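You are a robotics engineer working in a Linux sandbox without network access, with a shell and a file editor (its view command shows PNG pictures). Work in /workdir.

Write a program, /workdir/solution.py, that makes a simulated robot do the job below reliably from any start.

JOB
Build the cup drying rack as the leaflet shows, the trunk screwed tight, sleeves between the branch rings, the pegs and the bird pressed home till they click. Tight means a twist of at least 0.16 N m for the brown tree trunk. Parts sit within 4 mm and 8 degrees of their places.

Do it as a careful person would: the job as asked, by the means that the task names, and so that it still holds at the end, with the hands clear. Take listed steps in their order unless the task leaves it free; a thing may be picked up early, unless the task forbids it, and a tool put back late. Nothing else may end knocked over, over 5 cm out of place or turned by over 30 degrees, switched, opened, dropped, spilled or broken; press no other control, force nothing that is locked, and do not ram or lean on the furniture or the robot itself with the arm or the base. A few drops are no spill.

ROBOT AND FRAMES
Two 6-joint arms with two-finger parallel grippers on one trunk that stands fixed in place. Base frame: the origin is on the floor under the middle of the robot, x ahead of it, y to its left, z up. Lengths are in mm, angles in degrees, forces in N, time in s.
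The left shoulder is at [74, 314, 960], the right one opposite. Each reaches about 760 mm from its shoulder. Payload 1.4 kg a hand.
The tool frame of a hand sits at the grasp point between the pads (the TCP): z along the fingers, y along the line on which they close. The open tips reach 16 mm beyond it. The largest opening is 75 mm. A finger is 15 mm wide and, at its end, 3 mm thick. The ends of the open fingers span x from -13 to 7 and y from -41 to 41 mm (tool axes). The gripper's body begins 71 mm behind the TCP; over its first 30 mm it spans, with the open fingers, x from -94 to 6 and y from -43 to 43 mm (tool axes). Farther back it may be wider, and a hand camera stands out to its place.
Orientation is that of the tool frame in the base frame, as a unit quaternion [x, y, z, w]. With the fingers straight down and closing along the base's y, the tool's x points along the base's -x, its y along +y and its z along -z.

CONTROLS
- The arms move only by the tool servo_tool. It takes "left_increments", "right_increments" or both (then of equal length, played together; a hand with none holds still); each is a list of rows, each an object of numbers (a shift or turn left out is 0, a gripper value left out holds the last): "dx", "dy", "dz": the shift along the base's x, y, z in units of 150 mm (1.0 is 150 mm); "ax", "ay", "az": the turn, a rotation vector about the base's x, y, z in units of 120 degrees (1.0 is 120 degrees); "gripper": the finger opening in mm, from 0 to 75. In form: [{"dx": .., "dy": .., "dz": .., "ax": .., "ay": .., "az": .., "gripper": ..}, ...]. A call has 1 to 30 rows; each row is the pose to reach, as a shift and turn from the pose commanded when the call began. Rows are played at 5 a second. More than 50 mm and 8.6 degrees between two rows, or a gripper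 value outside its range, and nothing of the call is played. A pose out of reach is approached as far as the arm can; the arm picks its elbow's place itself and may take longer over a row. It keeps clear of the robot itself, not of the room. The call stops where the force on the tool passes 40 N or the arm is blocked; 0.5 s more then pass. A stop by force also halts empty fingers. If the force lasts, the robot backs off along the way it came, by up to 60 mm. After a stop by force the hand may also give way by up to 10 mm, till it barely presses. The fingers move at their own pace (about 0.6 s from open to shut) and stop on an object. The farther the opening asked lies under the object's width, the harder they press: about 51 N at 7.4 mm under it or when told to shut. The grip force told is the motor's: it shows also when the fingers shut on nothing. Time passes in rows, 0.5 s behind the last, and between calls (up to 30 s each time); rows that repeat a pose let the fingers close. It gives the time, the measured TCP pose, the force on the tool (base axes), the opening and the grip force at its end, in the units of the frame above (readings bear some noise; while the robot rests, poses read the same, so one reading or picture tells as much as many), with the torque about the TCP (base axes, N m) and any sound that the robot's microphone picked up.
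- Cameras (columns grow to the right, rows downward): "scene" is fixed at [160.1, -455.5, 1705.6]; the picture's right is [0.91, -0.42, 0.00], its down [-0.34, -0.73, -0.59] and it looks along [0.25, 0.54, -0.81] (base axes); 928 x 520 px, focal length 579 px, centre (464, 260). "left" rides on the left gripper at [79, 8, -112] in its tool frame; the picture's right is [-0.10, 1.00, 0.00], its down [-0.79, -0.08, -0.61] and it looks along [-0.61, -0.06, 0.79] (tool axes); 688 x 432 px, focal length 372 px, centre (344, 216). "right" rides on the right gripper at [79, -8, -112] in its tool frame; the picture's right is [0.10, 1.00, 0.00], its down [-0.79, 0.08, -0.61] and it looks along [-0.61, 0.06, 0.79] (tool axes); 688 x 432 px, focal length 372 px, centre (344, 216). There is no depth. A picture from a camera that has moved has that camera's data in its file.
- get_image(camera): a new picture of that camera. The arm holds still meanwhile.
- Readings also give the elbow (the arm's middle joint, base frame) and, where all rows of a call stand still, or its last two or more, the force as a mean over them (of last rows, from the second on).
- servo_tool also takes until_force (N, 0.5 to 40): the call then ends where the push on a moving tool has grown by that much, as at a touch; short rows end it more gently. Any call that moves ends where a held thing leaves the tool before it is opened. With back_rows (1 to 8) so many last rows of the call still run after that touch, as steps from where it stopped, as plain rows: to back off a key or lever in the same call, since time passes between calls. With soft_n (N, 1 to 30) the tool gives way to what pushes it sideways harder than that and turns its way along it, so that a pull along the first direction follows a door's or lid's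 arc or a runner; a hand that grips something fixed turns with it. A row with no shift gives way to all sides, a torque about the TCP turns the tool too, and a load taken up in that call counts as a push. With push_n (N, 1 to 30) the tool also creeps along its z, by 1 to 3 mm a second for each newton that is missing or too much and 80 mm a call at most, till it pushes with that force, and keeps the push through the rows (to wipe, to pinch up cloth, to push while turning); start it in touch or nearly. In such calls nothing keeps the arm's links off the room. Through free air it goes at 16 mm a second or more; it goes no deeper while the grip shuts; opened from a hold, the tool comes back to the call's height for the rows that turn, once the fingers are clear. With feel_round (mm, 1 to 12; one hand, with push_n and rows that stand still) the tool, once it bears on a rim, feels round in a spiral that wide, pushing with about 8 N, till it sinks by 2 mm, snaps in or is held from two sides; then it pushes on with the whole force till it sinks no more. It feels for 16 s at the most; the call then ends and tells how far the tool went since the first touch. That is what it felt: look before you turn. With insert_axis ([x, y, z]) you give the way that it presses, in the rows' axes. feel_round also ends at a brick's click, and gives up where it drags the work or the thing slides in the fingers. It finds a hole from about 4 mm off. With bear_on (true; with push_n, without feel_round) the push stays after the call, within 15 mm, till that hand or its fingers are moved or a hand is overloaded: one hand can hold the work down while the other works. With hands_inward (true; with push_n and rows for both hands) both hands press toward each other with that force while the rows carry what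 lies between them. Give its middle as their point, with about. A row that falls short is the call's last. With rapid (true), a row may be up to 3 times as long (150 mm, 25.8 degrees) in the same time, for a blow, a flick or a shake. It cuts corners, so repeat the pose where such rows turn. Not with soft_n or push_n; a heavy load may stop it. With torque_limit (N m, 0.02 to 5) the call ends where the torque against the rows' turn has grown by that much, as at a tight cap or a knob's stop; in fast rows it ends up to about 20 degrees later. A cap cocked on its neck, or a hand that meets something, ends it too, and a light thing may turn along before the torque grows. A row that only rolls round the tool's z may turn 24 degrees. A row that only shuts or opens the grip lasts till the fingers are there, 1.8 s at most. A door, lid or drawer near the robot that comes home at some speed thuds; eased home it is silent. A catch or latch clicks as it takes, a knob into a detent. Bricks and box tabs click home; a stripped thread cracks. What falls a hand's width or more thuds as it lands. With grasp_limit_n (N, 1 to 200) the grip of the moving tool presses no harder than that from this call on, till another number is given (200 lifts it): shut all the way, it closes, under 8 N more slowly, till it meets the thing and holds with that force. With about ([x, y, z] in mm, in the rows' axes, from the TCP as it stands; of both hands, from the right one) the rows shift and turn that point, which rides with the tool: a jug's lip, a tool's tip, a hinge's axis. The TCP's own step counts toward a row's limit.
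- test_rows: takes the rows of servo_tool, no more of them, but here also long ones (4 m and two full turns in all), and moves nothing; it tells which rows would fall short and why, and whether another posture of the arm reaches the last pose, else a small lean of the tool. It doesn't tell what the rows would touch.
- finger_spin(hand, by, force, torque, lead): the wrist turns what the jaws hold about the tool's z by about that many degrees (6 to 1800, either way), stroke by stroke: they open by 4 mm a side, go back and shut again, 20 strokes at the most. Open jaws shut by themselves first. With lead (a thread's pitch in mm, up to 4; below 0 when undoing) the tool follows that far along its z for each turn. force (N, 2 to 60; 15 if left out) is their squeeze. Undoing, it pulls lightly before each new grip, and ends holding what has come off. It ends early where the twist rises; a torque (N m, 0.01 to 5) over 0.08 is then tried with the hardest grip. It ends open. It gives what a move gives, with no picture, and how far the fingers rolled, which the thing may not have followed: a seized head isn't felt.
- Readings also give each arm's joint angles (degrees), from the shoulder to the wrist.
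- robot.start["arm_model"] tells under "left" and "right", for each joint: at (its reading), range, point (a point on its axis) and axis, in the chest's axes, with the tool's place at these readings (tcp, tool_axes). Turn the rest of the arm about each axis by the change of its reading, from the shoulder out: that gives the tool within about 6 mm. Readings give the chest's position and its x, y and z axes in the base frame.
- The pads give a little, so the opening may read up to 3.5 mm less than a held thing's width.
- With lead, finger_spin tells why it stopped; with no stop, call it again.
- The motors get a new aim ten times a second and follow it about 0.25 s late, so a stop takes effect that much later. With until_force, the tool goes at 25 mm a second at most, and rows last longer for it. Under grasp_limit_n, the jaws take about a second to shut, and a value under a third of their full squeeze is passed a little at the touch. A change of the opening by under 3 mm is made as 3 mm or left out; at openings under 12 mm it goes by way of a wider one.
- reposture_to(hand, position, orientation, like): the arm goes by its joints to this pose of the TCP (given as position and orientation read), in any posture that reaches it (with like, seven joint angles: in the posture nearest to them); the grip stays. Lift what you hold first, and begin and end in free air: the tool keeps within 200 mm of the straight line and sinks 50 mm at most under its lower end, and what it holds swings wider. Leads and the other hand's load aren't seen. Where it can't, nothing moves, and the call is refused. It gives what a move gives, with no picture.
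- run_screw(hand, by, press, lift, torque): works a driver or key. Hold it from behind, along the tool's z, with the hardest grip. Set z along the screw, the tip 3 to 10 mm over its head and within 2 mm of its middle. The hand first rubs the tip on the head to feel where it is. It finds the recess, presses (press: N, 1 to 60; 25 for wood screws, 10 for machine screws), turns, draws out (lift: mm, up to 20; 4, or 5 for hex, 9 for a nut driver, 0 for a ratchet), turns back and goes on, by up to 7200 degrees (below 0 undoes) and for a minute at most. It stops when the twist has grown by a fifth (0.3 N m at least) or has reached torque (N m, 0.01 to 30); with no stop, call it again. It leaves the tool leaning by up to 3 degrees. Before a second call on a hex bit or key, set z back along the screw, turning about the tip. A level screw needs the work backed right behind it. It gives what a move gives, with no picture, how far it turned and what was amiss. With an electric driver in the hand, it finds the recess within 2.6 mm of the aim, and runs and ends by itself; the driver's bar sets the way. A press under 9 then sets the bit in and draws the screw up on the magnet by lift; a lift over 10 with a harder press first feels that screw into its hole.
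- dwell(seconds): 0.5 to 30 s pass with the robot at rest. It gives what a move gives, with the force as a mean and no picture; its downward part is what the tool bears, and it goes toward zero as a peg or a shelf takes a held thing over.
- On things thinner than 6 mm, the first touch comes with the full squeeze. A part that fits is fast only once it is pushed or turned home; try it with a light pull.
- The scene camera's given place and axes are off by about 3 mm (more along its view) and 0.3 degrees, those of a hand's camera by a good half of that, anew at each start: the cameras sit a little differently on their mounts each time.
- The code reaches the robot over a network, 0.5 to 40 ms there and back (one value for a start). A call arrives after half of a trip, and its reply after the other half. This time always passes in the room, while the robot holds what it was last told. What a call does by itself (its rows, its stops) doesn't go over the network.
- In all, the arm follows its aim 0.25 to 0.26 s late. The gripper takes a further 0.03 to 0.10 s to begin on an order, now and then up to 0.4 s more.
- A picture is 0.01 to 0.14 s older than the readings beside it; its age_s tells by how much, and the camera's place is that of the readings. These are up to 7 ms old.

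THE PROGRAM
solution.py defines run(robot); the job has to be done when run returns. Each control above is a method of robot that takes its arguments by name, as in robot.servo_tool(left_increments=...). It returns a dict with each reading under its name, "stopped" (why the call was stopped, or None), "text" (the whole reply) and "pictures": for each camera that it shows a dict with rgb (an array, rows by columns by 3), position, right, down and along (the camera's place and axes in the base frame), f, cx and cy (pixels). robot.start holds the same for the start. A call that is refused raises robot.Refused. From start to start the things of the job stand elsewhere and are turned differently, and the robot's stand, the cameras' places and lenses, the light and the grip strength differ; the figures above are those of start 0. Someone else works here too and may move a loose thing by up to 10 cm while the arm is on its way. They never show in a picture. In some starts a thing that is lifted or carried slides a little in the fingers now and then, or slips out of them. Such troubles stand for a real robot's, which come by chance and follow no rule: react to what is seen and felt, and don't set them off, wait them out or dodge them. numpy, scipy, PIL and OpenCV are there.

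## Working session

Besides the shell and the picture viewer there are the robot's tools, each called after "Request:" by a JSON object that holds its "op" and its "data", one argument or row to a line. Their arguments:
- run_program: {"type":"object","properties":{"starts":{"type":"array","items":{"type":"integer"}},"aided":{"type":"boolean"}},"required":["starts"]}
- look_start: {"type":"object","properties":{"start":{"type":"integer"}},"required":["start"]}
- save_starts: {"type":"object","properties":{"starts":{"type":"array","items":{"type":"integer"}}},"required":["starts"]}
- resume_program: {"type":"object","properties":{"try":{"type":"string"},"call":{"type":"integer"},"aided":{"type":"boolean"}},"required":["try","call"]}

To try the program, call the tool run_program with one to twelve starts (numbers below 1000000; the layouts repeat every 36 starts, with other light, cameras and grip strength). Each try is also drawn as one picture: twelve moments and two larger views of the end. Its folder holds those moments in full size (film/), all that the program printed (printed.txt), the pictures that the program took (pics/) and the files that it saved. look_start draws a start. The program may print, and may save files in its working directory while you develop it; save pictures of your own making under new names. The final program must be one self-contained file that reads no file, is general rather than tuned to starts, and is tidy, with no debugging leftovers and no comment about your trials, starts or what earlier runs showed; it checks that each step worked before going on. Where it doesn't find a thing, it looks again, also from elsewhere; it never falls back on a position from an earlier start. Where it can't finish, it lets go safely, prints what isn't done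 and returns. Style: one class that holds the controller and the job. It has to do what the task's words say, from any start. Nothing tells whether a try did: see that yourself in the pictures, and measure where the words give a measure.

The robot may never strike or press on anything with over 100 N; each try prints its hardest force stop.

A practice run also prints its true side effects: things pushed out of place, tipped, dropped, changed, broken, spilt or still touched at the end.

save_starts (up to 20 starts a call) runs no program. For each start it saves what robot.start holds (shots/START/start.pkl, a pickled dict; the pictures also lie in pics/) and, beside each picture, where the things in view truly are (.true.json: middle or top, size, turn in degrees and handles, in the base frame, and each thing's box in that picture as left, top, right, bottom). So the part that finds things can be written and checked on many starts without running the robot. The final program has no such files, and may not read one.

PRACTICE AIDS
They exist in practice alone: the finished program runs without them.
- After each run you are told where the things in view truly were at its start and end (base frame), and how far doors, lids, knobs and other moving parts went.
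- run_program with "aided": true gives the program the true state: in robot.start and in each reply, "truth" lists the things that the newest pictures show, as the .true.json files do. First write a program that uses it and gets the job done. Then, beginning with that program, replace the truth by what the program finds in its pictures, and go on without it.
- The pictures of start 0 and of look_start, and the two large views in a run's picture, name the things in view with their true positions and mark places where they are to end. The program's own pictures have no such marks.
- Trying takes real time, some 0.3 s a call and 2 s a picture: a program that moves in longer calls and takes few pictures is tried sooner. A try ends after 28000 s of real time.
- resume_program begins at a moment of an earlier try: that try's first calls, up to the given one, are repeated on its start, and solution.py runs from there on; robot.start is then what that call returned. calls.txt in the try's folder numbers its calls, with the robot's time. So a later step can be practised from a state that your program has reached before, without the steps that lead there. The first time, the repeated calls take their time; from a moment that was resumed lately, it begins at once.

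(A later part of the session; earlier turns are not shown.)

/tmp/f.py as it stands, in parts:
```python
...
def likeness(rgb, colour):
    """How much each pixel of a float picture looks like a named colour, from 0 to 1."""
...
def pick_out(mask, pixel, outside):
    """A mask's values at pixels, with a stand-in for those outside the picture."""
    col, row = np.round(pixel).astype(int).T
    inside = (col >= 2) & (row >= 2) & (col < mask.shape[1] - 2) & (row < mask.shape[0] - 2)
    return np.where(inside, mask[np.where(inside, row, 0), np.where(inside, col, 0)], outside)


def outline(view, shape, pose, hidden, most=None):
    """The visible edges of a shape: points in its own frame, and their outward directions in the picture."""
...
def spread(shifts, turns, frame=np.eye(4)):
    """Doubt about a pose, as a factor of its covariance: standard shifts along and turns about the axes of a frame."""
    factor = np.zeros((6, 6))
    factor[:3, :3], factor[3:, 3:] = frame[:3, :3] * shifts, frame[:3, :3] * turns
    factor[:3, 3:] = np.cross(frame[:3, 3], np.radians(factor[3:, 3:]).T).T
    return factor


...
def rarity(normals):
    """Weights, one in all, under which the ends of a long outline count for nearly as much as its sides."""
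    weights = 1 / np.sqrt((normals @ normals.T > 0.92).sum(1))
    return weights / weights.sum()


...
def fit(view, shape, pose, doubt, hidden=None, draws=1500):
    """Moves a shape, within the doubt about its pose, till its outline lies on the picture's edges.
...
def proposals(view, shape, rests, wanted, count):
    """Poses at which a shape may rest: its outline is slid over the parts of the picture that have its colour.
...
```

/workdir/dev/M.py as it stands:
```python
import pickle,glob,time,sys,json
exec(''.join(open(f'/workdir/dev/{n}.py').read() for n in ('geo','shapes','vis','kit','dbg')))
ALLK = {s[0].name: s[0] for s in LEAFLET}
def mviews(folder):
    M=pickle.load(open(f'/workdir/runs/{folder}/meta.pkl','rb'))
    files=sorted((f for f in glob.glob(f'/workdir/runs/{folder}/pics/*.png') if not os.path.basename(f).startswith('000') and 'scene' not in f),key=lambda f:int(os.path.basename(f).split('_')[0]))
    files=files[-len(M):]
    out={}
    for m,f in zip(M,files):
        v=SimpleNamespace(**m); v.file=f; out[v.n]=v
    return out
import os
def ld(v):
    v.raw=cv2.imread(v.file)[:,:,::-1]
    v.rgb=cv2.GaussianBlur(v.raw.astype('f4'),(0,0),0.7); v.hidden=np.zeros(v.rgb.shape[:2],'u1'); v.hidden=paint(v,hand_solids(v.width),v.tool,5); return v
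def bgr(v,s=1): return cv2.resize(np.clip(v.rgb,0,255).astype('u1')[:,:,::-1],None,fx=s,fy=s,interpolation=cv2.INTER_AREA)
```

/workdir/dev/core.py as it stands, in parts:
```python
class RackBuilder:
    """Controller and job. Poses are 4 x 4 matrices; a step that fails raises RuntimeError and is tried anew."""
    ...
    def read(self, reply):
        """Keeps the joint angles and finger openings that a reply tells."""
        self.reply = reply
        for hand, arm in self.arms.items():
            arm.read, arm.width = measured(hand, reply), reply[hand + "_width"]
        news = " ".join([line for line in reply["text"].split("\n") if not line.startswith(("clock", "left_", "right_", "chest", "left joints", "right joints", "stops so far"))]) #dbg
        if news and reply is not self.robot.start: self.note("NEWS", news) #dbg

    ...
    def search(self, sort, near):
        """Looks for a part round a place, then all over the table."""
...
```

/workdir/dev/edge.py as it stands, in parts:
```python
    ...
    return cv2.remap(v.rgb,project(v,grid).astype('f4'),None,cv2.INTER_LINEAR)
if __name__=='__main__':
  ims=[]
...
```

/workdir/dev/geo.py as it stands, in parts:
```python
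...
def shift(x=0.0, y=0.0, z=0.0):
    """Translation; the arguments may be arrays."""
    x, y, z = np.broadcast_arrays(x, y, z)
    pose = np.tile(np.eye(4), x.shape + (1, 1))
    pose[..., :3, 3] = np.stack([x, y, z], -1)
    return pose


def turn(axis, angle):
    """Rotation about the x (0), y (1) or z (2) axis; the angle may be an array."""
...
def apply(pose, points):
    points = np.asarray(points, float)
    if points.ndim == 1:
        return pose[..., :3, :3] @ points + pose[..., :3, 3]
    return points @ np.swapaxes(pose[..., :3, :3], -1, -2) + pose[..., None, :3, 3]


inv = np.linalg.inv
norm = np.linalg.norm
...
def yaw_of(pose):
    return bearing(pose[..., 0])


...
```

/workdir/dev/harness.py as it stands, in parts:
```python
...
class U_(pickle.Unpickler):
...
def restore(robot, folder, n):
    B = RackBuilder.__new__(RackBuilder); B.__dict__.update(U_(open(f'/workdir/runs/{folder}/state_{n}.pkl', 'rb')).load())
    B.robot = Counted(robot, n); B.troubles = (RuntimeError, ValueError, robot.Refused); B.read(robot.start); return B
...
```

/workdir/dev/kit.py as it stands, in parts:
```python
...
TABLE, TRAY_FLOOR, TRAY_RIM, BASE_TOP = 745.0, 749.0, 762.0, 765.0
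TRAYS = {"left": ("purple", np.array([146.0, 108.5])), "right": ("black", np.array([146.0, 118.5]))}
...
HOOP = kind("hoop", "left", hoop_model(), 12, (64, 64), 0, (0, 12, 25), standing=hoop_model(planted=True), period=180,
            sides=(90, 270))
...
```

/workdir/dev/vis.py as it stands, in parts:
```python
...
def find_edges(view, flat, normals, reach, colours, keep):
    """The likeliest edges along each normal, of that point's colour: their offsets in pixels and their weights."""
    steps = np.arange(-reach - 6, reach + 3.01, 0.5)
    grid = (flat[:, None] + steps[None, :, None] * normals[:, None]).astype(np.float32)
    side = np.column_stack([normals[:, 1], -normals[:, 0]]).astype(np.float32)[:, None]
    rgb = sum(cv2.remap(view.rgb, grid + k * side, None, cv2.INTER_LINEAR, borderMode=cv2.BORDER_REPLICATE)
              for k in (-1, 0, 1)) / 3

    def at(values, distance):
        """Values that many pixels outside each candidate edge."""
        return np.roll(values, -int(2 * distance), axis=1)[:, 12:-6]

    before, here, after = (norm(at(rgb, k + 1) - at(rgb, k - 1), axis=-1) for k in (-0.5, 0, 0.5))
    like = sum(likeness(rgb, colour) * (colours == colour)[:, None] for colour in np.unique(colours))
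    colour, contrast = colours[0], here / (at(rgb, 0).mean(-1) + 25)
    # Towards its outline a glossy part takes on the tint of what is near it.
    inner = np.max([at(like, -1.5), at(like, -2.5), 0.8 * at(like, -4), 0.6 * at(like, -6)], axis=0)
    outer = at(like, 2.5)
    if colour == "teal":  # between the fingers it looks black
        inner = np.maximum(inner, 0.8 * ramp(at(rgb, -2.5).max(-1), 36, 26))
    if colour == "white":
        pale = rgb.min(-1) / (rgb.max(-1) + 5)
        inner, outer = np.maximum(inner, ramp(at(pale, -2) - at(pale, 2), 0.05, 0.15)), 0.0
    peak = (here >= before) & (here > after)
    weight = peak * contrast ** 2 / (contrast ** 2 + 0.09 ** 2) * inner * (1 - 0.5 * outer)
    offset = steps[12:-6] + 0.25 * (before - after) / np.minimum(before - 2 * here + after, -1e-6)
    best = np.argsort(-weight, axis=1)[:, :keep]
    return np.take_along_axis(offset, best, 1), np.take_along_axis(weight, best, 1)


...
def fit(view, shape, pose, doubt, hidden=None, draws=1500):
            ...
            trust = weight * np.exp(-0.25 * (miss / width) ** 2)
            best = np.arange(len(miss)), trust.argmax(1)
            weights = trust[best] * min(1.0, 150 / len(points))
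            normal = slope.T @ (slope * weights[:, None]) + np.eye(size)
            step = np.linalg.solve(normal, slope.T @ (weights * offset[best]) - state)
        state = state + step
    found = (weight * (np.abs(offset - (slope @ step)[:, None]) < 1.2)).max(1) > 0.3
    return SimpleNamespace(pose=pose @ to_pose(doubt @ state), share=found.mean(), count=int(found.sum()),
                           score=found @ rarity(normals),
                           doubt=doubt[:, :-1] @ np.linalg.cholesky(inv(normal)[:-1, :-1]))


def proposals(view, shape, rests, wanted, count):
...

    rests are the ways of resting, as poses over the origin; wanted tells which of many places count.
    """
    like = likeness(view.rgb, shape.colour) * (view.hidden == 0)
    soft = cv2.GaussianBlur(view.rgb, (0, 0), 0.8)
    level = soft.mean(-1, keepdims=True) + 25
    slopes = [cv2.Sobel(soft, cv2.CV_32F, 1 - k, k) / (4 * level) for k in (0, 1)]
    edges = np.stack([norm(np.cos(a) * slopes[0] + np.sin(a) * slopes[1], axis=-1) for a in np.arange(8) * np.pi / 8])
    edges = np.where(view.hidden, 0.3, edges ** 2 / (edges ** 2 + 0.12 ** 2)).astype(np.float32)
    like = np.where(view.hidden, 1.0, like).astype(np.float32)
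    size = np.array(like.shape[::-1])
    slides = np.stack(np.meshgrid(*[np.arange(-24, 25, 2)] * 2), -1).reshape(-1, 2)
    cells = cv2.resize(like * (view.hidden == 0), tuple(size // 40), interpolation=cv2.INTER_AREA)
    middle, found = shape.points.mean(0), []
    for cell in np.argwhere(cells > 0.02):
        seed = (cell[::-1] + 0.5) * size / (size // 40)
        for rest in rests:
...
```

```bash
cd /workdir; cat dev/kit.py dev/dbg.py; cat > dev/w1.py <<'E'
exec(open('/workdir/dev/M.py').read())
V=mviews('072_start1554')
ims=[]
for n in (512,621,516,546):
    v=ld(V[n]); ims.append(v.raw[:,:,::-1])
cv2.imwrite('/workdir/dev/w1.png',np.vstack([np.hstack(ims[:2]),np.hstack(ims[2:])]))
E
python3 dev/w1.py
```

```text
# ---------------------------------------------------------------- the kit and the leaflet

TABLE, TRAY_FLOOR, TRAY_RIM, BASE_TOP = 745.0, 749.0, 762.0, 765.0
TRAYS = {"left": ("purple", np.array([146.0, 108.5])), "right": ("black", np.array([146.0, 118.5]))}
TRUNK_TOP = 172.0
TIGHT = 0.16  # N m
IN_SIGHT = 33.0  # how far the tilt may swing a part's foot towards the camera before it leaves the picture


def kind(name, hand, shape, thick, pinch, depth, tilts, *, standing=None, period=5, gap=16.0,
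         snaps=False, sides=(), slant=0.0, higher=0.0, shun=0.0):
    """A sort of part and how it is handled.

    thick: its width between the pads; gap: the further opening on the way to it.
    pinch: the least and greatest height above its foot at which it is held; higher: a second grip that much above.
    depth: how far beyond the TCP it is held; shun: how far a much tilted hand stays back from its axis.
    tilts: the least, best and greatest tilt of the hand; sides: the yaws of the hand that fit its faces.
    standing: what shows of it where it is planted in its tray; period: the turn after which it looks the same.
    snaps: whether it clicks home; slant: its lean as it is put into its place.
    """
    least, best, most = tilts
    extra, tilt, yaw = np.meshgrid(np.unique([0.0, higher]), np.arange(least, most + 1, 5.0), np.arange(0, 360, 5.0),
                                   indexing="ij")
    height = np.clip(IN_SIGHT / np.sin(np.radians(tilt + 0.1)), *pinch) + extra
    grasps = shift(z=height) @ hand_down(yaw, tilt) @ shift(-shun * ramp(tilt, 20, 35), 0, -depth)
    fits, merit = np.isin(yaw, sides), -0.04 * np.abs(tilt - best) - 0.001 * (tilt - best) ** 2 - 0.12 * extra
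    if not sides:
        limbs = shape.points[norm(shape.points[:, :2], axis=1) > thick / 2 + 4.5]
        room = hand_distance(hand, (thick, thick + gap), apply(inv(grasps), limbs)).min(-1, initial=9)
        fits, merit = room > 0.5, merit + 0.4 * np.minimum(room, 4)
    blind = inv(grasps)[..., 0, 3] - IN_SIGHT - 1
    return SimpleNamespace(name=name, hand=hand, shape=shape, standing=standing or shape, planted=bool(standing),
                           thick=thick, gap=gap, period=period, snaps=snaps, slant=slant,
                           grasps=grasps, fits=fits, merit=merit, blind=blind)


TRUNK = kind("trunk", "right", trunk_model(), 11.6, (112, 112), 0, (5, 10, 45), gap=32)
YELLOW = kind("yellow peg", "left", peg_model("yellow", 61), 11.9, (47, 47), 0, (10, 22, 45), snaps=True,
              standing=peg_model("yellow", 61, planted=True))
TEAL = kind("teal peg", "left", peg_model("teal", 106), 11.9, (58, 86), 0, (10, 20, 45), snaps=True,
            standing=peg_model("teal", 106, planted=True))
HOOP = kind("hoop", "left", hoop_model(), 12, (64, 64), 0, (0, 12, 25), standing=hoop_model(planted=True), period=180,
            sides=(90, 270))
HOLDER = kind("holder", "right", tube_model("blue", 20, 52, 17, 0.0), 40, (40, 40), 3, (0, 10, 35), slant=13.0)
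GREEN, ORANGE, PINK = (kind(colour + " ring", "right", ring_model(colour, reach), 28, (10.5, 10.5), 10.5, (0, 15, 40),
                            period=90, shun=3)
                       for colour, reach in (("green", 47.0), ("orange", 39.4), ("pink", 31.4)))
SLEEVE = kind("sleeve", "right", tube_model("brown", 11, 20, 6.4, 1.25), 22, (14, 14), 9, (0, 15, 45))
BIRD = kind("bird", "right", bird_model(), 22.4, (15, 15), 6, (0, 15, 50), period=360, snaps=True, higher=11.0)

# Each step: the part, its place on the base, the height at which it enters and the height at which it sits.
LEAFLET = ([(TRUNK, STUD, 16.0, 6.0)]
           + [(YELLOW, hole, 0.0, -11.5) for hole in YELLOW_HOLES]
           + [(TEAL, hole, 0.0, -11.5) for hole in TEAL_HOLES]
           + [(HOOP, place, 0.0, -12.0) for place in HOOP_PLACES]
           + [(HOLDER, WELL, 0.0, -12.0)]
           + [(part, STUD, TRUNK_TOP, seat) for part, seat in
              ((GREEN, 80.0), (SLEEVE, 94.0), (ORANGE, 114.0), (SLEEVE, 128.0), (PINK, 148.0), (BIRD, 162.0))])

# Where a part is landed, try after try: that far towards the camera and to the side of its place.
# From 3 mm off or more it is swept across the place.
PROBES = [(0, 0), (0, 0), (0, 0), (-1.3, 0), (1.3, 0), (0, 1.3), (0, -1.3), (-2.6, 0), (2.6, 0), (-3, 0)]
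SWEEPS = [(0.3, 0), (4, 0), (0, 0), (-3, 0), (4, 1), (4, -1), (-1.5, 0), (1.8, 0), (6, 0), (-5, 0)]

FRICTION_LAG = np.array([0.35, 1.45, 0.7, 1.25, 1.1, 0.7])  # degrees by which each joint trails its aim
STIFFNESS = np.array([80.0, 80.0, 80.0, 10.0, 10.0, 10.0])  # N m per radian
WORK_REACH = {"left": 492.0, "right": 545.0}  # how far from its foot an arm can still do its share on the base
SHOULDER_ONLY = np.eye(6)[1]
STRETCHED = 32.0  # the elbow angle under which a small shift of the tool turns the joints a long way
STAND_FRONT, STAND_TOP = 166.0, 868.0  # the plate that carries the arms


def tray_rim(hand):
    """Points along the rim of a hand's tray."""
    corners = (TRAYS[hand][1] - 3) * np.array([(1, 1), (-1, 1), (-1, -1), (1, -1)])
    flat = np.linspace(corners, np.roll(corners, 1, axis=0), 60).reshape(-1, 2)
    return np.vstack([np.column_stack([flat, np.full(len(flat), z)]) for z in (TRAY_RIM - 6, TRAY_RIM)])


def best_spin(sort, rating):
    """For each yaw of the hand on a part, the best rating among the yaws that the part's symmetry makes alike."""
    spins = rating.reshape(rating.shape[:-1] + (-1, sort.period // 5))
    return np.broadcast_to(spins.max(-2, keepdims=True), spins.shape).reshape(rating.shape).copy()


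def slanted(grasp, slant):
    """The lean of a part towards the camera's side, given the hand's pose in the part's frame."""
    side = turn(2, yaw_of(grasp))
    return side @ turn(1, slant) @ inv(side)


def see_standing(view, sort, pose):
    """The fit of a part that stands near a pose. It may lean in its hole, or be farther off than thought."""
    spin = min(4, sort.period / 30)
    best = fit(view, sort.standing, pose, spread((4, 4, 1.2), (0.6, 0.6, spin)), draws=3000)
    for start, doubt in ((best.pose, spread((2, 2, 1.2), (0.6, 0.6, spin))),
                         (pose, spread((6, 6, 2.5), (0.6, 0.6, 2 * spin))),
                         (best.pose, spread((3, 3, 1.2), (3, 3, spin)))):
        if best.score < 0.8:
            found = fit(view, sort.standing, start, doubt, draws=4000)
            found = fit(view, sort.standing, found.pose, spread((1.5, 1.5, 1.2), (0.6, 0.6, spin)))
            best = found if found.score > best.score + 0.12 else best
    return best


def between_flats(lie, doubt):
    """The pose of a part in the hand, bettered by knowing that the pads lie flat on the sides that face its x."""
    skew, variances = wrap(bearing(lie[1, :3]), 180), doubt @ doubt[5]
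    return lie @ to_pose(skew * variances / (variances[5] + 0.2 ** 2))


def yield_under(hand, joints, point, force, twist=0.0):
    """How far the joints' aims must lead for the tool to exert a force at a point and a twist about the vertical."""
    slopes = jacobian(hand, joints, point)
    return np.degrees((np.degrees(slopes[:3].T @ force) / 1000 + slopes[5] * twist) / STIFFNESS)


np.set_printoptions(precision=2, suppress=True, linewidth=200)
def overlay(view, items, scale=2, crop=None, hidden=None):
    im = cv2.resize(np.clip(view.rgb, 0, 255).astype('u1')[:, :, ::-1], None, fx=scale, fy=scale, interpolation=cv2.INTER_CUBIC).copy()
    allp = []
    for shape, pose in [(p, pose) for s, pose in items for p in [s] + s.insets]:
        P, N = outline(view, shape, pose, view.hidden if hidden is None else hidden)
        if not len(P): continue
        f = project(view, apply(pose, P)); allp.append(f)
        o, w = find_edges(view, f, N, 3, np.repeat(shape.colour, len(f)), 3)
        ok = (w * (abs(o) < 1.2)).max(1) > .3
        for u, k in zip((f + .5) * scale, ok):
            cv2.circle(im, (int(u[0]), int(u[1])), 1 if scale > 2 else 0, (255, 0, 255) if k else (0, 0, 255), -1)
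    if crop and allp:
        c = (np.vstack(allp).min(0) + np.vstack(allp).max(0)) / 2 * scale
        im = cv2.getRectSubPix(im, crop, (float(int(c[0])), float(int(c[1]))))
    return im
def tile(ims, cols, name='/workdir/z.png'):
    ims = list(ims)
    while len(ims) % cols: ims.append(np.zeros_like(ims[0]))
    cv2.imwrite(name, np.vstack([np.hstack(ims[i:i + cols]) for i in range(0, len(ims), cols)]))
```

View /workdir/dev/w1.png

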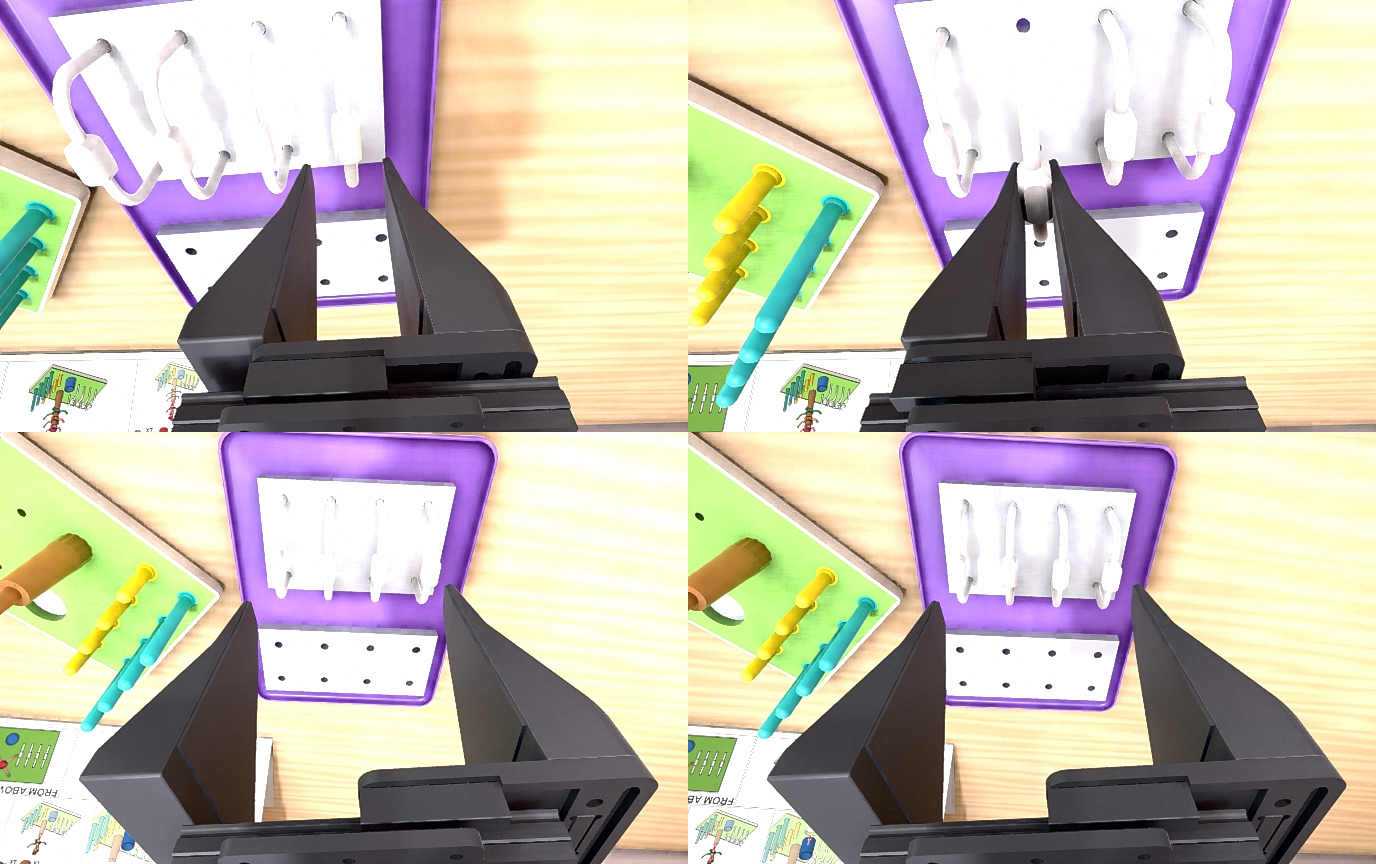

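```bash
cd /workdir; cat > dev/w2.py <<'E'
import glob,re,os
rows=[]
for f in sorted(glob.glob('/workdir/runs/*/log.txt')):
    d=os.path.basename(os.path.dirname(f))
    if int(d[:3])<50: continue
    L=open(f).read().split('\n')
    s=[];h=[]
    for i,l in enumerate(L):
        if ' take hoop' in l:
            for m in L[i+1:i+4]:
                if 'seen' in m: s.append(float(re.search(r'seen ([\d.]+)',m).group(1))); break
            for m in L[i+1:i+7]:
                if 'lifted' in m: h.append(float(re.search(r'held ([\d.]+)',m).group(1))); break
    F=[l for l in L if 'FOUND' in l]
    w=re.findall(r"\('hoo', -?\d+, -?\d+, ([\d.]+)\)",F[0]) if F else []
    if s: rows.append((min(s),d,s[:6],h[:4],w))
rows.sort()
for r in rows[:22]: print(r)
print(len(rows))
E
python3 dev/w2.py; sed -n 1,152p dev/shapes.py | grep -n -A22 "def hoop_model"; ls shots | wc -l; python3 -c "
import json;d=json.load(open('/workdir/shots/'+sorted(__import__('os').listdir('/workdir/shots'))[0]+'/pics/000_scene.true.json'));print([(t['name'],t.get('centre'),t.get('yaw'),t.get('size')) for t in (d if isinstance(d,list) else d['things'])])"; df -h /workdir | tail -1
```

```text
(0.28, '057_start1030', [0.28, 0.74, 0.77, 0.78, 0.83], [0.84, 0.83, 0.78, 0.65], ['0.65', '0.66', '0.76', '0.54'])
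(0.37, '072_start1554', [0.52, 0.5, 0.55, 0.65, 0.54, 0.82], [0.37, 0.26, 0.21], [])
(0.47, '061_start1513', [0.84, 0.47, 0.91, 0.83, 0.56, 0.75], [0.91, 0.87, 0.81], ['0.66', '0.8', '0.64', '0.61'])
(0.63, '061_start1515', [0.66, 0.63, 0.64, 0.74], [0.82, 0.76, 0.74, 0.6], ['0.74', '0.63', '0.53', '0.6'])
(0.63, '066_start1526', [0.77, 0.63, 0.77, 0.78], [0.74, 0.84, 0.81, 0.8], ['0.61', '0.55', '0.62', '0.45'])
(0.63, '068_start1544', [0.63, 0.68, 0.68, 0.73], [0.69, 0.69, 0.67, 0.78], ['0.63', '0.61', '0.63', '0.46'])
(0.65, '057_start1047', [0.7, 0.65, 0.72, 0.69], [0.65, 0.69, 0.53, 0.39], ['0.71', '0.62', '0.63', '0.72'])
(0.65, '072_start1551', [0.65, 0.73, 0.78, 0.77], [0.76, 0.82, 0.83, 0.78], ['0.79', '0.7', '0.8', '0.55'])
(0.66, '053_start221', [0.66, 0.77, 0.74, 0.77], [0.7, 0.74, 0.73, 0.74], ['0.62', '0.58', '0.55', '0.62'])
(0.66, '061_start1519', [0.76, 0.66, 0.75, 0.77], [0.84, 0.84, 0.78, 0.65], ['0.85', '0.66', '0.58', '0.64'])
(0.67, '057_start1027', [0.67, 0.76, 0.78, 0.73], [0.72, 0.64, 0.81, 0.81], ['0.65', '0.54', '0.71', '0.79'])
(0.67, '057_start1029', [0.71, 0.68, 0.67, 0.67], [0.82, 0.85, 0.76, 0.75], ['0.7', '0.75', '0.61', '0.71'])
(0.67, '059_start1504', [0.67, 0.82, 0.71, 0.77], [0.63, 0.66, 0.79, 0.76], ['0.69', '0.55', '0.71', '0.58'])
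(0.68, '059_start1507', [0.68, 0.77, 0.8, 0.84], [0.78, 0.85, 0.82, 0.82], ['0.65', '0.62', '0.62', '0.76'])
(0.68, '059_start1508', [0.77, 0.71, 0.68, 0.76], [0.73, 0.81, 0.77, 0.84], ['0.7', '0.72', '0.74', '0.72'])
(0.69, '053_start216', [0.71, 0.7, 0.69, 0.75], [0.81, 0.89, 0.77, 0.74], ['0.65', '0.5', '0.82', '0.49'])
(0.69, '059_start1505', [0.74, 0.72, 0.71, 0.69], [0.8, 0.83, 0.78, 0.71], ['0.6', '0.65', '0.75', '0.65'])
(0.69, '068_start1526', [0.69, 0.81, 0.69, 0.72], [0.67, 0.88, 0.79, 0.82], ['0.67', '0.54', '0.61', '0.5'])
(0.7, '059_start1511', [0.7, 0.88, 0.83, 0.81], [0.81, 0.76, 0.87, 0.66], ['0.73', '0.66', '0.73', '0.67'])
(0.71, '066_start1524', [0.79, 0.71, 0.79, 0.78], [0.7, 0.86, 0.77, 0.84], ['0.8', '0.57', '0.75', '0.64'])
(0.71, '066_start1533', [0.85, 0.8, 0.77, 0.71], [0.78, 0.91, 0.82, 0.74], ['0.77', '0.7', '0.7', '0.46'])
(0.72, '053_start219', [0.72, 0.81, 0.74, 0.75], [0.82, 0.86, 0.84, 0.8], ['0.76', '0.68', '0.78', '0.79'])
87
81:def hoop_model(planted=False, r=3.15, bend=18.0, top=62.0, half=6.0, length=11.0, low=54.3, high=70.7, edge=2.7):
82-    angle = np.radians(np.arange(0, 91, 22.5))
83-    side = [(0, 35, 11.5 + r)] + [(0, 35 - bend + bend * np.cos(a), top - bend + bend * np.sin(a)) for a in angle]
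84-    path = np.array(side + [(0, -y, z) for _, y, z in side[::-1]])
85-    low, high = np.array([-half, -length, low]), np.array([half, length, high])
86-    block = np.vstack([box(*zip(low + cut, high - cut)) for cut in edge * (1 - np.eye(3))])
87-    pins = [lathe((0, 1.7), (1.5, 2.7), (14, 2.7)) + (0, y, 0) for y in (-35, 35)]
88-    return model("white", wire(path, r) + [block] + ([] if planted else pins))
89-
90-
91-def bird_model():
92-    beak = apply(shift(-12.1, 0, 28) @ turn(1, -90), lathe((0, 2.0), (4, 0.2)))
93-    tail = apply(shift(7, 0, 20.5) @ turn(1, -18), box((0, 12.6), (-2.9, 2.9), (-2, 2)))
94-    return model("red", [np.vstack([lathe((0, 11), (14, 11)), ball((0, 0, 15.5), 11.4, 300)]),
95-                         ball((-5.2, 0, 28.2), 7.1), tail], insets=[model("yellow", [beak])])
96-
97-
98-def posed(shape, pose):
99-    """The same shape, described in another frame."""
100-    marks = np.hstack([apply(pose, shape.marks[:, :3]), shape.marks[:, 3:] @ pose[:3, :3].T])
101-    return SimpleNamespace(colour=shape.colour, solids=[apply(pose, solid) for solid in shape.solids], marks=marks,
102-                           insets=[], points=apply(pose, shape.points))
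103-
36
[('green rack base', [470.0, 69.0, 763.0], 145.0, [266.0, 176.0, 36.0]), ('white plate hoop', [399.0, 407.0, 784.0], -91.0, [12.0, 77.0, 71.0]), ('white plate hoop', [399.0, 367.0, 784.0], -91.0, [12.0, 77.0, 71.0]), ('white plate hoop', [398.0, 327.0, 784.0], -91.0, [12.0, 77.0, 71.0]), ('white plate hoop', [398.0, 287.0, 784.0], -91.0, [12.0, 77.0, 71.0]), ('blue spoon holder', [379.0, -145.0, 775.0], 91.0, [40.0, 40.0, 52.0]), ('large green branch ring', [574.0, -155.0, 762.0], 91.0, [74.0, 74.0, 26.0]), ('brown trunk sleeve', [428.0, -249.0, 759.0], 91.0, [22.0, 22.0, 20.0]), ('medium orange branch ring', [472.0, -153.0, 762.0], 91.0, [63.0, 63.0, 26.0]), ('brown trunk sleeve', [429.0, -304.0, 759.0], 91.0, [22.0, 22.0, 20.0]), ('small pink branch ring', [499.0, -272.0, 762.0], 91.0, [52.0, 52.0, 25.0]), ('short yellow peg', [519.0, 421.0, 780.0], 89.0, [15.0, 15.0, 61.0]), ('short yellow peg', [519.0, 371.0, 780.0], 89.0, [15.0, 15.0, 61.0]), ('short yellow peg', [518.0, 321.0, 780.0], 89.0, [15.0, 15.0, 61.0]), ('short yellow peg', [518.0, 271.0, 780.0], 89.0, [15.0, 15.0, 61.0]), ('tall teal peg', [569.0, 420.0, 803.0], 89.0, [15.0, 15.0, 106.0])]
/dev/vda        252G   20G   63G  24% /
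```

```bash
cd /workdir; cat > dev/w3.py <<'E'
exec(open('/workdir/dev/M.py').read())
V=mviews('072_start1554')
ims=[]
for n,box_ in ((512,(220,0,450,200)),(621,(220,0,450,200)),(516,(240,20,470,220)),(35,(240,20,470,220))):
    v=ld(V[n]); x0,y0,x1,y1=box_
    g=np.clip((v.rgb[y0:y1,x0:x1]-215)/40*255,0,255).astype('u1')[:,:,::-1]
    ims.append(cv2.resize(g,None,fx=3,fy=3,interpolation=cv2.INTER_CUBIC))
cv2.imwrite('/workdir/dev/w1.png',np.vstack([np.hstack(ims[:2]),np.hstack(ims[2:])]))
print([ (n,v.hand) for n,v in V.items() if n<60])
E
python3 dev/w3.py; sed -n 1,30p runs/072_start1554/log.txt | cut -c1-200
```

```text
[(3, 'left'), (5, 'left'), (7, 'left'), (9, 'left'), (11, 'left'), (14, 'right'), (16, 'right'), (18, 'right'), (20, 'right'), (22, 'right'), (24, 'right'), (26, 'right'), (28, 'right'), (31, 'left'), (33, 'left'), (35, 'left'), (37, 'left'), (39, 'left'), (41, 'left'), (43, 'left'), (45, 'left'), (55, 'left'), (58, 'right')]
   3 search base 0.99 393 [414.5   71.15 763.82   0.83   1.09  26.51]
  13   miss 9 [ 0.7  1.  -0.9  0.9 -1.1  0.1] [46. 44. 53. 79. -1.  0.]
  14 search base 0.99 366 [415.4   70.   764.8    1.6    0.76  27.27]
  20 offsets [-0.7 -0.   0.2 -1.5 -0.4  1.2 -2.1 -0.5 -0.2 -0.1 -0.2  0.4  0.1  1.9  2.6  0.9  0.7 -0.6] rms [0.8 0.5 0.8 1.  0.9 0.9]
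  22 offsets [-0.7 -0.   0.2 -1.5 -0.3  1.3 -2.1 -0.4 -0.1 -0.1 -0.1  0.4  0.   1.9  2.8  0.7  0.8 -0.7] rms [0.7 0.5 0.8 1.3 0.9 0.9]
  24 tray [ 405. -235.   -2.]
  26 tray [ 405. -235.   -2.]
  28 tray [ 405. -235.   -2.]
  31 tray [414. 341.   0.]
  33 tray [414. 344.   1.]
  35 tray [417. 341.   0.]
  37 tray [414. 341.   0.]
  39 tray [414. 341.   0.]
  41 tray [414. 341.   0.]
  43 tray [414. 341.   0.]
  43 FOUND 16 [('hol', 307, -154, 0.9), ('sle', 360, -320, 1.0), ('pin', 420, -304, 0.89), ('bir', 293, -260, 1.05), ('tru', 511, -316, 0.69), ('gre', 496, -176, 0.84), ('sle', 346, -260, 1.0), ('ora'
  43 CHECKPOINT surveyed t=173
  43 gap 15.638182849294424
  43 base off [-31.79  -1.34   0.  ] 26.134325771687486
  43 gap 15.638182849294424
  43 haul left 8 of 8 tilt 15
  50 hauled, off by [ 3.6 -4.5  2.  -0.9 -1.  -2.5]
  55 search base 0.89 335 [395.31  59.45 764.96   0.06   0.1   47.35]
  55 base off [-5.31 -1.45  0.  ] 3.1863561212364857
  55 CHECKPOINT step 0 t=207
  55 plan trunk [ 511. -316.  749.] worth 17.4 margin 5.4
  55 take trunk [ 511. -316.  749.] tilt 15 z 112 [-2. 39. 79. 47. -1. -2.]
  58   seen 0.99/215 [ 5.  -0.2 -0.4 -0.6 -0.3  0. ]
  61   grip 10.6 off [-0.7 -0.1 -0.5  0.  -0.3 -0. ] moved [ 0.1 -0.1  0.2]
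  62   miss 7 [ 0.   0.5  0.8 -1.1 -0.   0. ] [-1. 39. 75. 50. -2. -5.]
```

View /workdir/dev/w1.png

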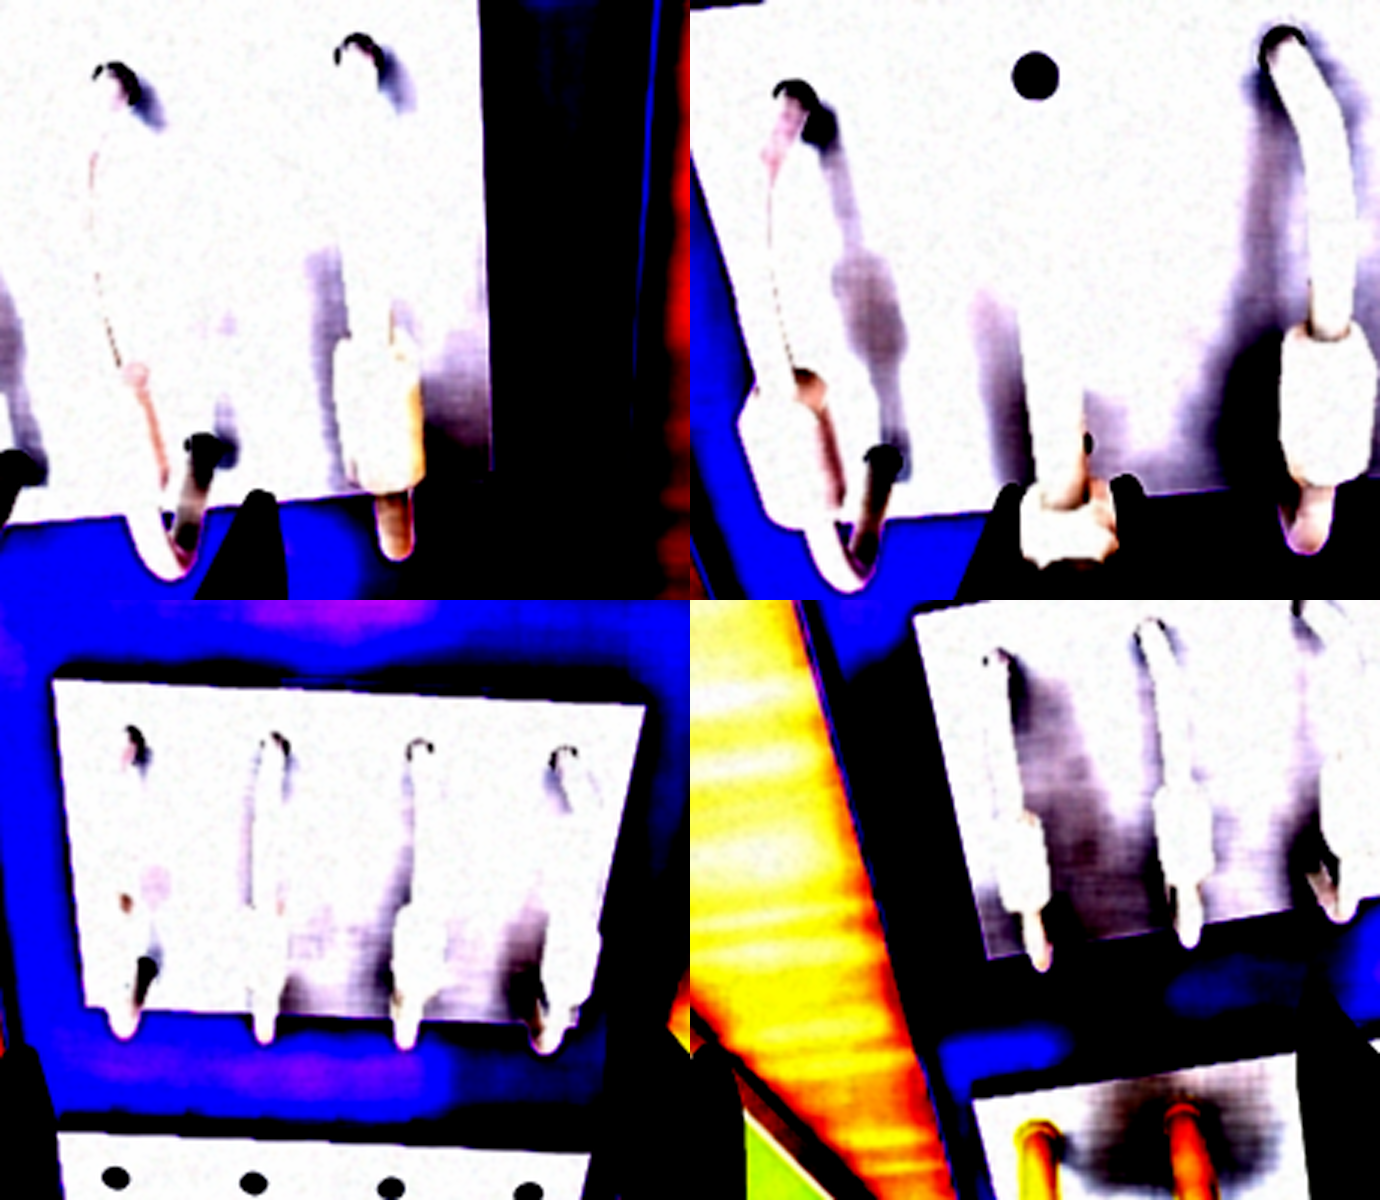

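```bash
cd /workdir; cat > dev/w4.py <<'E'
import sys,os
os.environ['OMP_NUM_THREADS']='1'; os.environ['OPENBLAS_NUM_THREADS']='1'
src=''.join(open(f'/workdir/dev/{n}.py').read() for n in ('geo','shapes','vis','kit','core','dbg','harness'))
src=src.replace("contrast ** 2 + 0.09 ** 2","contrast ** 2 + (FAINT if colour=='white' else 0.09) ** 2").replace("edges ** 2 + 0.12 ** 2","edges ** 2 + (FAINT*1.33 if shape.colour=='white' else 0.12) ** 2")
src=src.replace("score=found @ rarity(normals),","score=found @ rarity(normals), found=found, flat=swollen+(slope@step)[:,None]*normals,")
exec(src); cv2.setNumThreads(1)
exec(open('/workdir/dev/M.py').read().split('\n',3)[3])
RackBuilder.note=lambda *a:None
def state(folder,n):
    B = RackBuilder.__new__(RackBuilder); B.__dict__.update(U_(open(f'/workdir/runs/{folder}/state_{n}.pkl', 'rb')).load()); return B
def blanks(v):
    k=np.ones((5,5),np.uint8); span=(cv2.dilate(v.rgb,k)-cv2.erode(v.rgb,k)).max(-1)
    return span, likeness(v.rgb,'white')
def one(d):
    global FAINT
    L=open(f'/workdir/runs/{d}/log.txt').read().split('\n')
    n0=[int(l[:4]) for l in L if 'CHECKPOINT surveyed' in l]
    if not n0 or not os.path.exists(f'/workdir/runs/{d}/state_{n0[0]}.pkl'): return []
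    B=state(d,n0[0]); V=mviews(d)
    ref=np.array([p.pose[:2,3] for p in B.loose if p.kind is HOOP])
    if '1554' in d: ref=np.array([(353,400),(353,361),(354,321),(355,283)])
    if len(ref)<4: return []
    ns=[int(l[:4]) for l in L if ' tray ' in l and int(l[:4])<=n0[0] and V[int(l[:4])].hand=='left']
    others=np.array([(0,0)]+[p.pose[:2,3] for p in B.loose if p.kind is not HOOP])
    frame,half=B.trays['left'],TRAYS['left'][1]-10
    def wanted(places):
        return (np.abs(apply(inv(frame), places)[:, :2]) < half).all(1)&(norm(places[:, None, :2] - others, axis=-1).min(1) > 35)
    out=[]
    for n in ns[:(7 if '1554' in d else 3)]:
        v=ld(V[n]); span,wh=blanks(v)
        for FAINT in (0.09,0.05,0.03):
            yaws=yaw_of(frame)+90+5*np.arange(-1,2)
            for pose in proposals(v,HOOP.standing,shift(z=TRAY_FLOOR)@turn(2,yaws),wanted,12):
                f=fit(v,HOOP.standing,pose,spread((4,4,1),(.7,.7,2.5)))
                if not f.count: continue
                whole=len(outline(v,HOOP.standing,f.pose,None,10000)[0])
                e=norm(ref-f.pose[:2,3],axis=1)
                out.append(dict(d=d,n=n,F=FAINT,err=e.min(),k=e.argmin(),found=f.found,span=pick_out(span,f.flat,99),wh=pick_out(wh,f.flat,0),whole=whole,pose=f.pose))
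    return out
if __name__=='__main__':
    import multiprocessing as mp
    ds=[os.path.basename(os.path.dirname(f)) for f in sorted(glob.glob('/workdir/runs/*/meta.pkl'))]
    ds=[d for d in ds if int(d[:3])>=57]
    hard=[d for d in ds if d[-4:] in '1554 1030 1513 1515 1526 1544 1047 1551 1519 1027 1029 1504'.split()]
    ds=hard+[d for d in ds if d not in hard][::4]
    print(len(ds)); t=time.time()
    with mp.Pool(2) as P: R=sum(P.map(one,ds,1),[])
    pickle.dump(R,open('/workdir/dev/w4.pkl','wb')); print(len(R),time.time()-t)
E
timeout 570 python3 dev/w4.py
```

```text
30
3160 210.5797312259674
```

```bash
cd /workdir; cat > dev/w5.py <<'E'
import pickle,numpy as np,collections
R=pickle.load(open('/workdir/dev/w4.pkl','rb'))
ds=sorted({r['d'] for r in R})
def ev(F,S,th,cnt,verbose=False):
    best=collections.defaultdict(float); fps=[]
    for r in R:
        if r['F']!=F: continue
        tell=r['found']|~((r['span']<S)&(r['wh']>.9))
        sh=r['found'].sum()/max(tell.sum(),1); c=r['found'].sum()/r['whole']
        if r['err']<7:
            if c>cnt: best[r['d'],r['k']]=max(best[r['d'],r['k']],sh)
        elif c>cnt: fps.append((round(sh,2),round(c,2),round(r['err']),r['d'][4:],r['n']))
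    v=np.array([best[d,k] for d in ds for k in range(4)])
    fps.sort(reverse=True)
    print('F',F,'S',S,'cnt',cnt,'TP min',np.sort(v)[:8].round(2),'1554',[round(best['072_start1554',k],2) for k in range(4)],'FP far',[f[:3] for f in fps if f[2]>12][:4],'near',[f[:3] for f in fps if f[2]<=12][:2])
for F in (.09,.05,.03):
    for S in (0,8,14):
        for cnt in (.55,.35): ev(F,S,.8,cnt)
E
python3 dev/w5.py | sed 's/np.float64//g'
```

```text
F 0.09 S 0 cnt 0.55 TP min [0.   0.57 0.59 0.67 0.81 0.82 0.82 0.82] 1554 [0.0, (0.57), (0.59), (0.67)] FP far [((0.87), (0.85), 46), ((0.84), (0.81), 46), ((0.77), (0.8), 46), ((0.77), (0.75), 47)] near [((0.83), (0.85), 7), ((0.75), (0.75), 8)]
F 0.09 S 0 cnt 0.35 TP min [0.57 0.59 0.67 0.72 0.81 0.82 0.82 0.82] 1554 [(0.72), (0.57), (0.59), (0.67)] FP far [((0.87), (0.85), 46), ((0.84), (0.81), 46), ((0.77), (0.8), 46), ((0.77), (0.75), 47)] near [((0.83), (0.85), 7), ((0.75), (0.75), 8)]
F 0.09 S 8 cnt 0.55 TP min [0.   0.7  0.81 0.82 0.82 0.82 0.82 0.83] 1554 [0.0, (0.7), (0.83), (0.92)] FP far [((0.87), (0.85), 46), ((0.85), (0.67), 15), ((0.84), (0.81), 46), ((0.8), (0.8), 46)] near [((0.83), (0.85), 7), ((0.77), (0.75), 8)]
F 0.09 S 8 cnt 0.35 TP min [0.7  0.81 0.82 0.82 0.82 0.82 0.83 0.83] 1554 [(0.88), (0.7), (0.83), (0.92)] FP far [((0.91), (0.44), 36), ((0.9), (0.5), 20), ((0.87), (0.85), 46), ((0.86), (0.4), 47)] near [((0.83), (0.85), 7), ((0.77), (0.75), 8)]
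F 0.09 S 14 cnt 0.55 TP min [0.   0.79 0.82 0.82 0.82 0.83 0.83 0.83] 1554 [0.0, (0.79), (0.83), (0.92)] FP far [((0.94), (0.85), 46), ((0.91), (0.8), 46), ((0.88), (0.81), 46), ((0.87), (0.67), 15)] near [((0.84), (0.85), 7), ((0.77), (0.75), 8)]
F 0.09 S 14 cnt 0.35 TP min [0.79 0.82 0.82 0.82 0.83 0.83 0.83 0.83] 1554 [(0.89), (0.79), (0.83), (0.92)] FP far [((0.94), (0.85), 46), ((0.91), (0.8), 46), ((0.91), (0.5), 20), ((0.91), (0.44), 36)] near [((0.84), (0.85), 7), ((0.77), (0.75), 8)]
F 0.05 S 0 cnt 0.55 TP min [0.   0.71 0.72 0.73 0.81 0.83 0.83 0.84] 1554 [0.0, (0.72), (0.73), (0.71)] FP far [((0.89), (0.88), 46), ((0.88), (0.86), 46), ((0.86), (0.86), 47), ((0.85), (0.87), 46)] near [((0.77), (0.77), 10), ((0.76), (0.75), 8)]
F 0.05 S 0 cnt 0.35 TP min [0.71 0.72 0.73 0.75 0.81 0.83 0.83 0.84] 1554 [(0.75), (0.72), (0.73), (0.71)] FP far [((0.89), (0.88), 46), ((0.88), (0.86), 46), ((0.86), (0.86), 47), ((0.85), (0.87), 46)] near [((0.77), (0.77), 10), ((0.76), (0.75), 8)]
F 0.05 S 8 cnt 0.55 TP min [0.   0.81 0.83 0.83 0.84 0.85 0.85 0.85] 1554 [0.0, (0.88), (0.89), (0.94)] FP far [((0.89), (0.88), 46), ((0.88), (0.86), 46), ((0.87), (0.87), 46), ((0.86), (0.86), 47)] near [((0.79), (0.75), 8), ((0.78), (0.77), 10)]
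F 0.05 S 8 cnt 0.35 TP min [0.81 0.83 0.83 0.84 0.85 0.85 0.85 0.86] 1554 [(0.87), (0.88), (0.89), (0.94)] FP far [((0.91), (0.44), 36), ((0.89), (0.88), 46), ((0.89), (0.53), 20), ((0.88), (0.86), 46)] near [((0.79), (0.75), 8), ((0.78), (0.77), 10)]
F 0.05 S 14 cnt 0.55 TP min [0.   0.81 0.83 0.83 0.84 0.85 0.85 0.85] 1554 [0.0, (0.95), (0.93), (0.95)] FP far [((0.95), (0.88), 46), ((0.92), (0.87), 46), ((0.9), (0.86), 46), ((0.9), (0.66), 22)] near [((0.82), (0.77), 10), ((0.8), (0.71), 10)]
F 0.05 S 14 cnt 0.35 TP min [0.81 0.83 0.83 0.84 0.85 0.85 0.85 0.86] 1554 [(0.89), (0.95), (0.93), (0.95)] FP far [((0.95), (0.88), 46), ((0.92), (0.87), 46), ((0.92), (0.53), 20), ((0.91), (0.44), 36)] near [((0.82), (0.77), 10), ((0.8), (0.71), 10)]
F 0.03 S 0 cnt 0.55 TP min [0.75 0.76 0.76 0.8  0.81 0.83 0.83 0.85] 1554 [(0.8), (0.76), (0.76), (0.75)] FP far [((0.93), (0.92), 46), ((0.92), (0.93), 46), ((0.88), (0.87), 47), ((0.86), (0.87), 46)] near [((0.88), (0.88), 8), ((0.83), (0.82), 11)]
F 0.03 S 0 cnt 0.35 TP min [0.75 0.76 0.76 0.8  0.81 0.83 0.83 0.85] 1554 [(0.8), (0.76), (0.76), (0.75)] FP far [((0.93), (0.92), 46), ((0.92), (0.93), 46), ((0.88), (0.87), 47), ((0.86), (0.87), 46)] near [((0.88), (0.88), 8), ((0.83), (0.82), 11)]
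F 0.03 S 8 cnt 0.55 TP min [0.81 0.83 0.83 0.85 0.85 0.86 0.86 0.86] 1554 [(0.87), (0.92), (0.92), (0.95)] FP far [((0.93), (0.92), 46), ((0.92), (0.93), 46), ((0.88), (0.87), 47), ((0.88), (0.8), 19)] near [((0.88), (0.88), 8), ((0.83), (0.82), 11)]
F 0.03 S 8 cnt 0.35 TP min [0.81 0.83 0.83 0.85 0.85 0.86 0.86 0.86] 1554 [(0.88), (0.92), (0.92), (0.95)] FP far [((0.93), (0.92), 46), ((0.92), (0.93), 46), ((0.91), (0.44), 36), ((0.88), (0.87), 47)] near [((0.88), (0.88), 8), ((0.83), (0.82), 11)]
F 0.03 S 14 cnt 0.55 TP min [0.81 0.83 0.83 0.85 0.86 0.86 0.87 0.87] 1554 [(0.9), (0.96), (0.94), (0.95)] FP far [((0.95), (0.93), 46), ((0.94), (0.87), 46), ((0.93), (0.92), 46), ((0.9), (0.87), 47)] near [((0.88), (0.88), 8), ((0.85), (0.76), 7)]
F 0.03 S 14 cnt 0.35 TP min [0.81 0.83 0.83 0.85 0.86 0.86 0.87 0.87] 1554 [(0.9), (0.96), (0.94), (0.95)] FP far [((0.95), (0.93), 46), ((0.94), (0.87), 46), ((0.93), (0.92), 46), ((0.91), (0.44), 36)] near [((0.88), (0.88), 8), ((0.85), (0.76), 7)]
```

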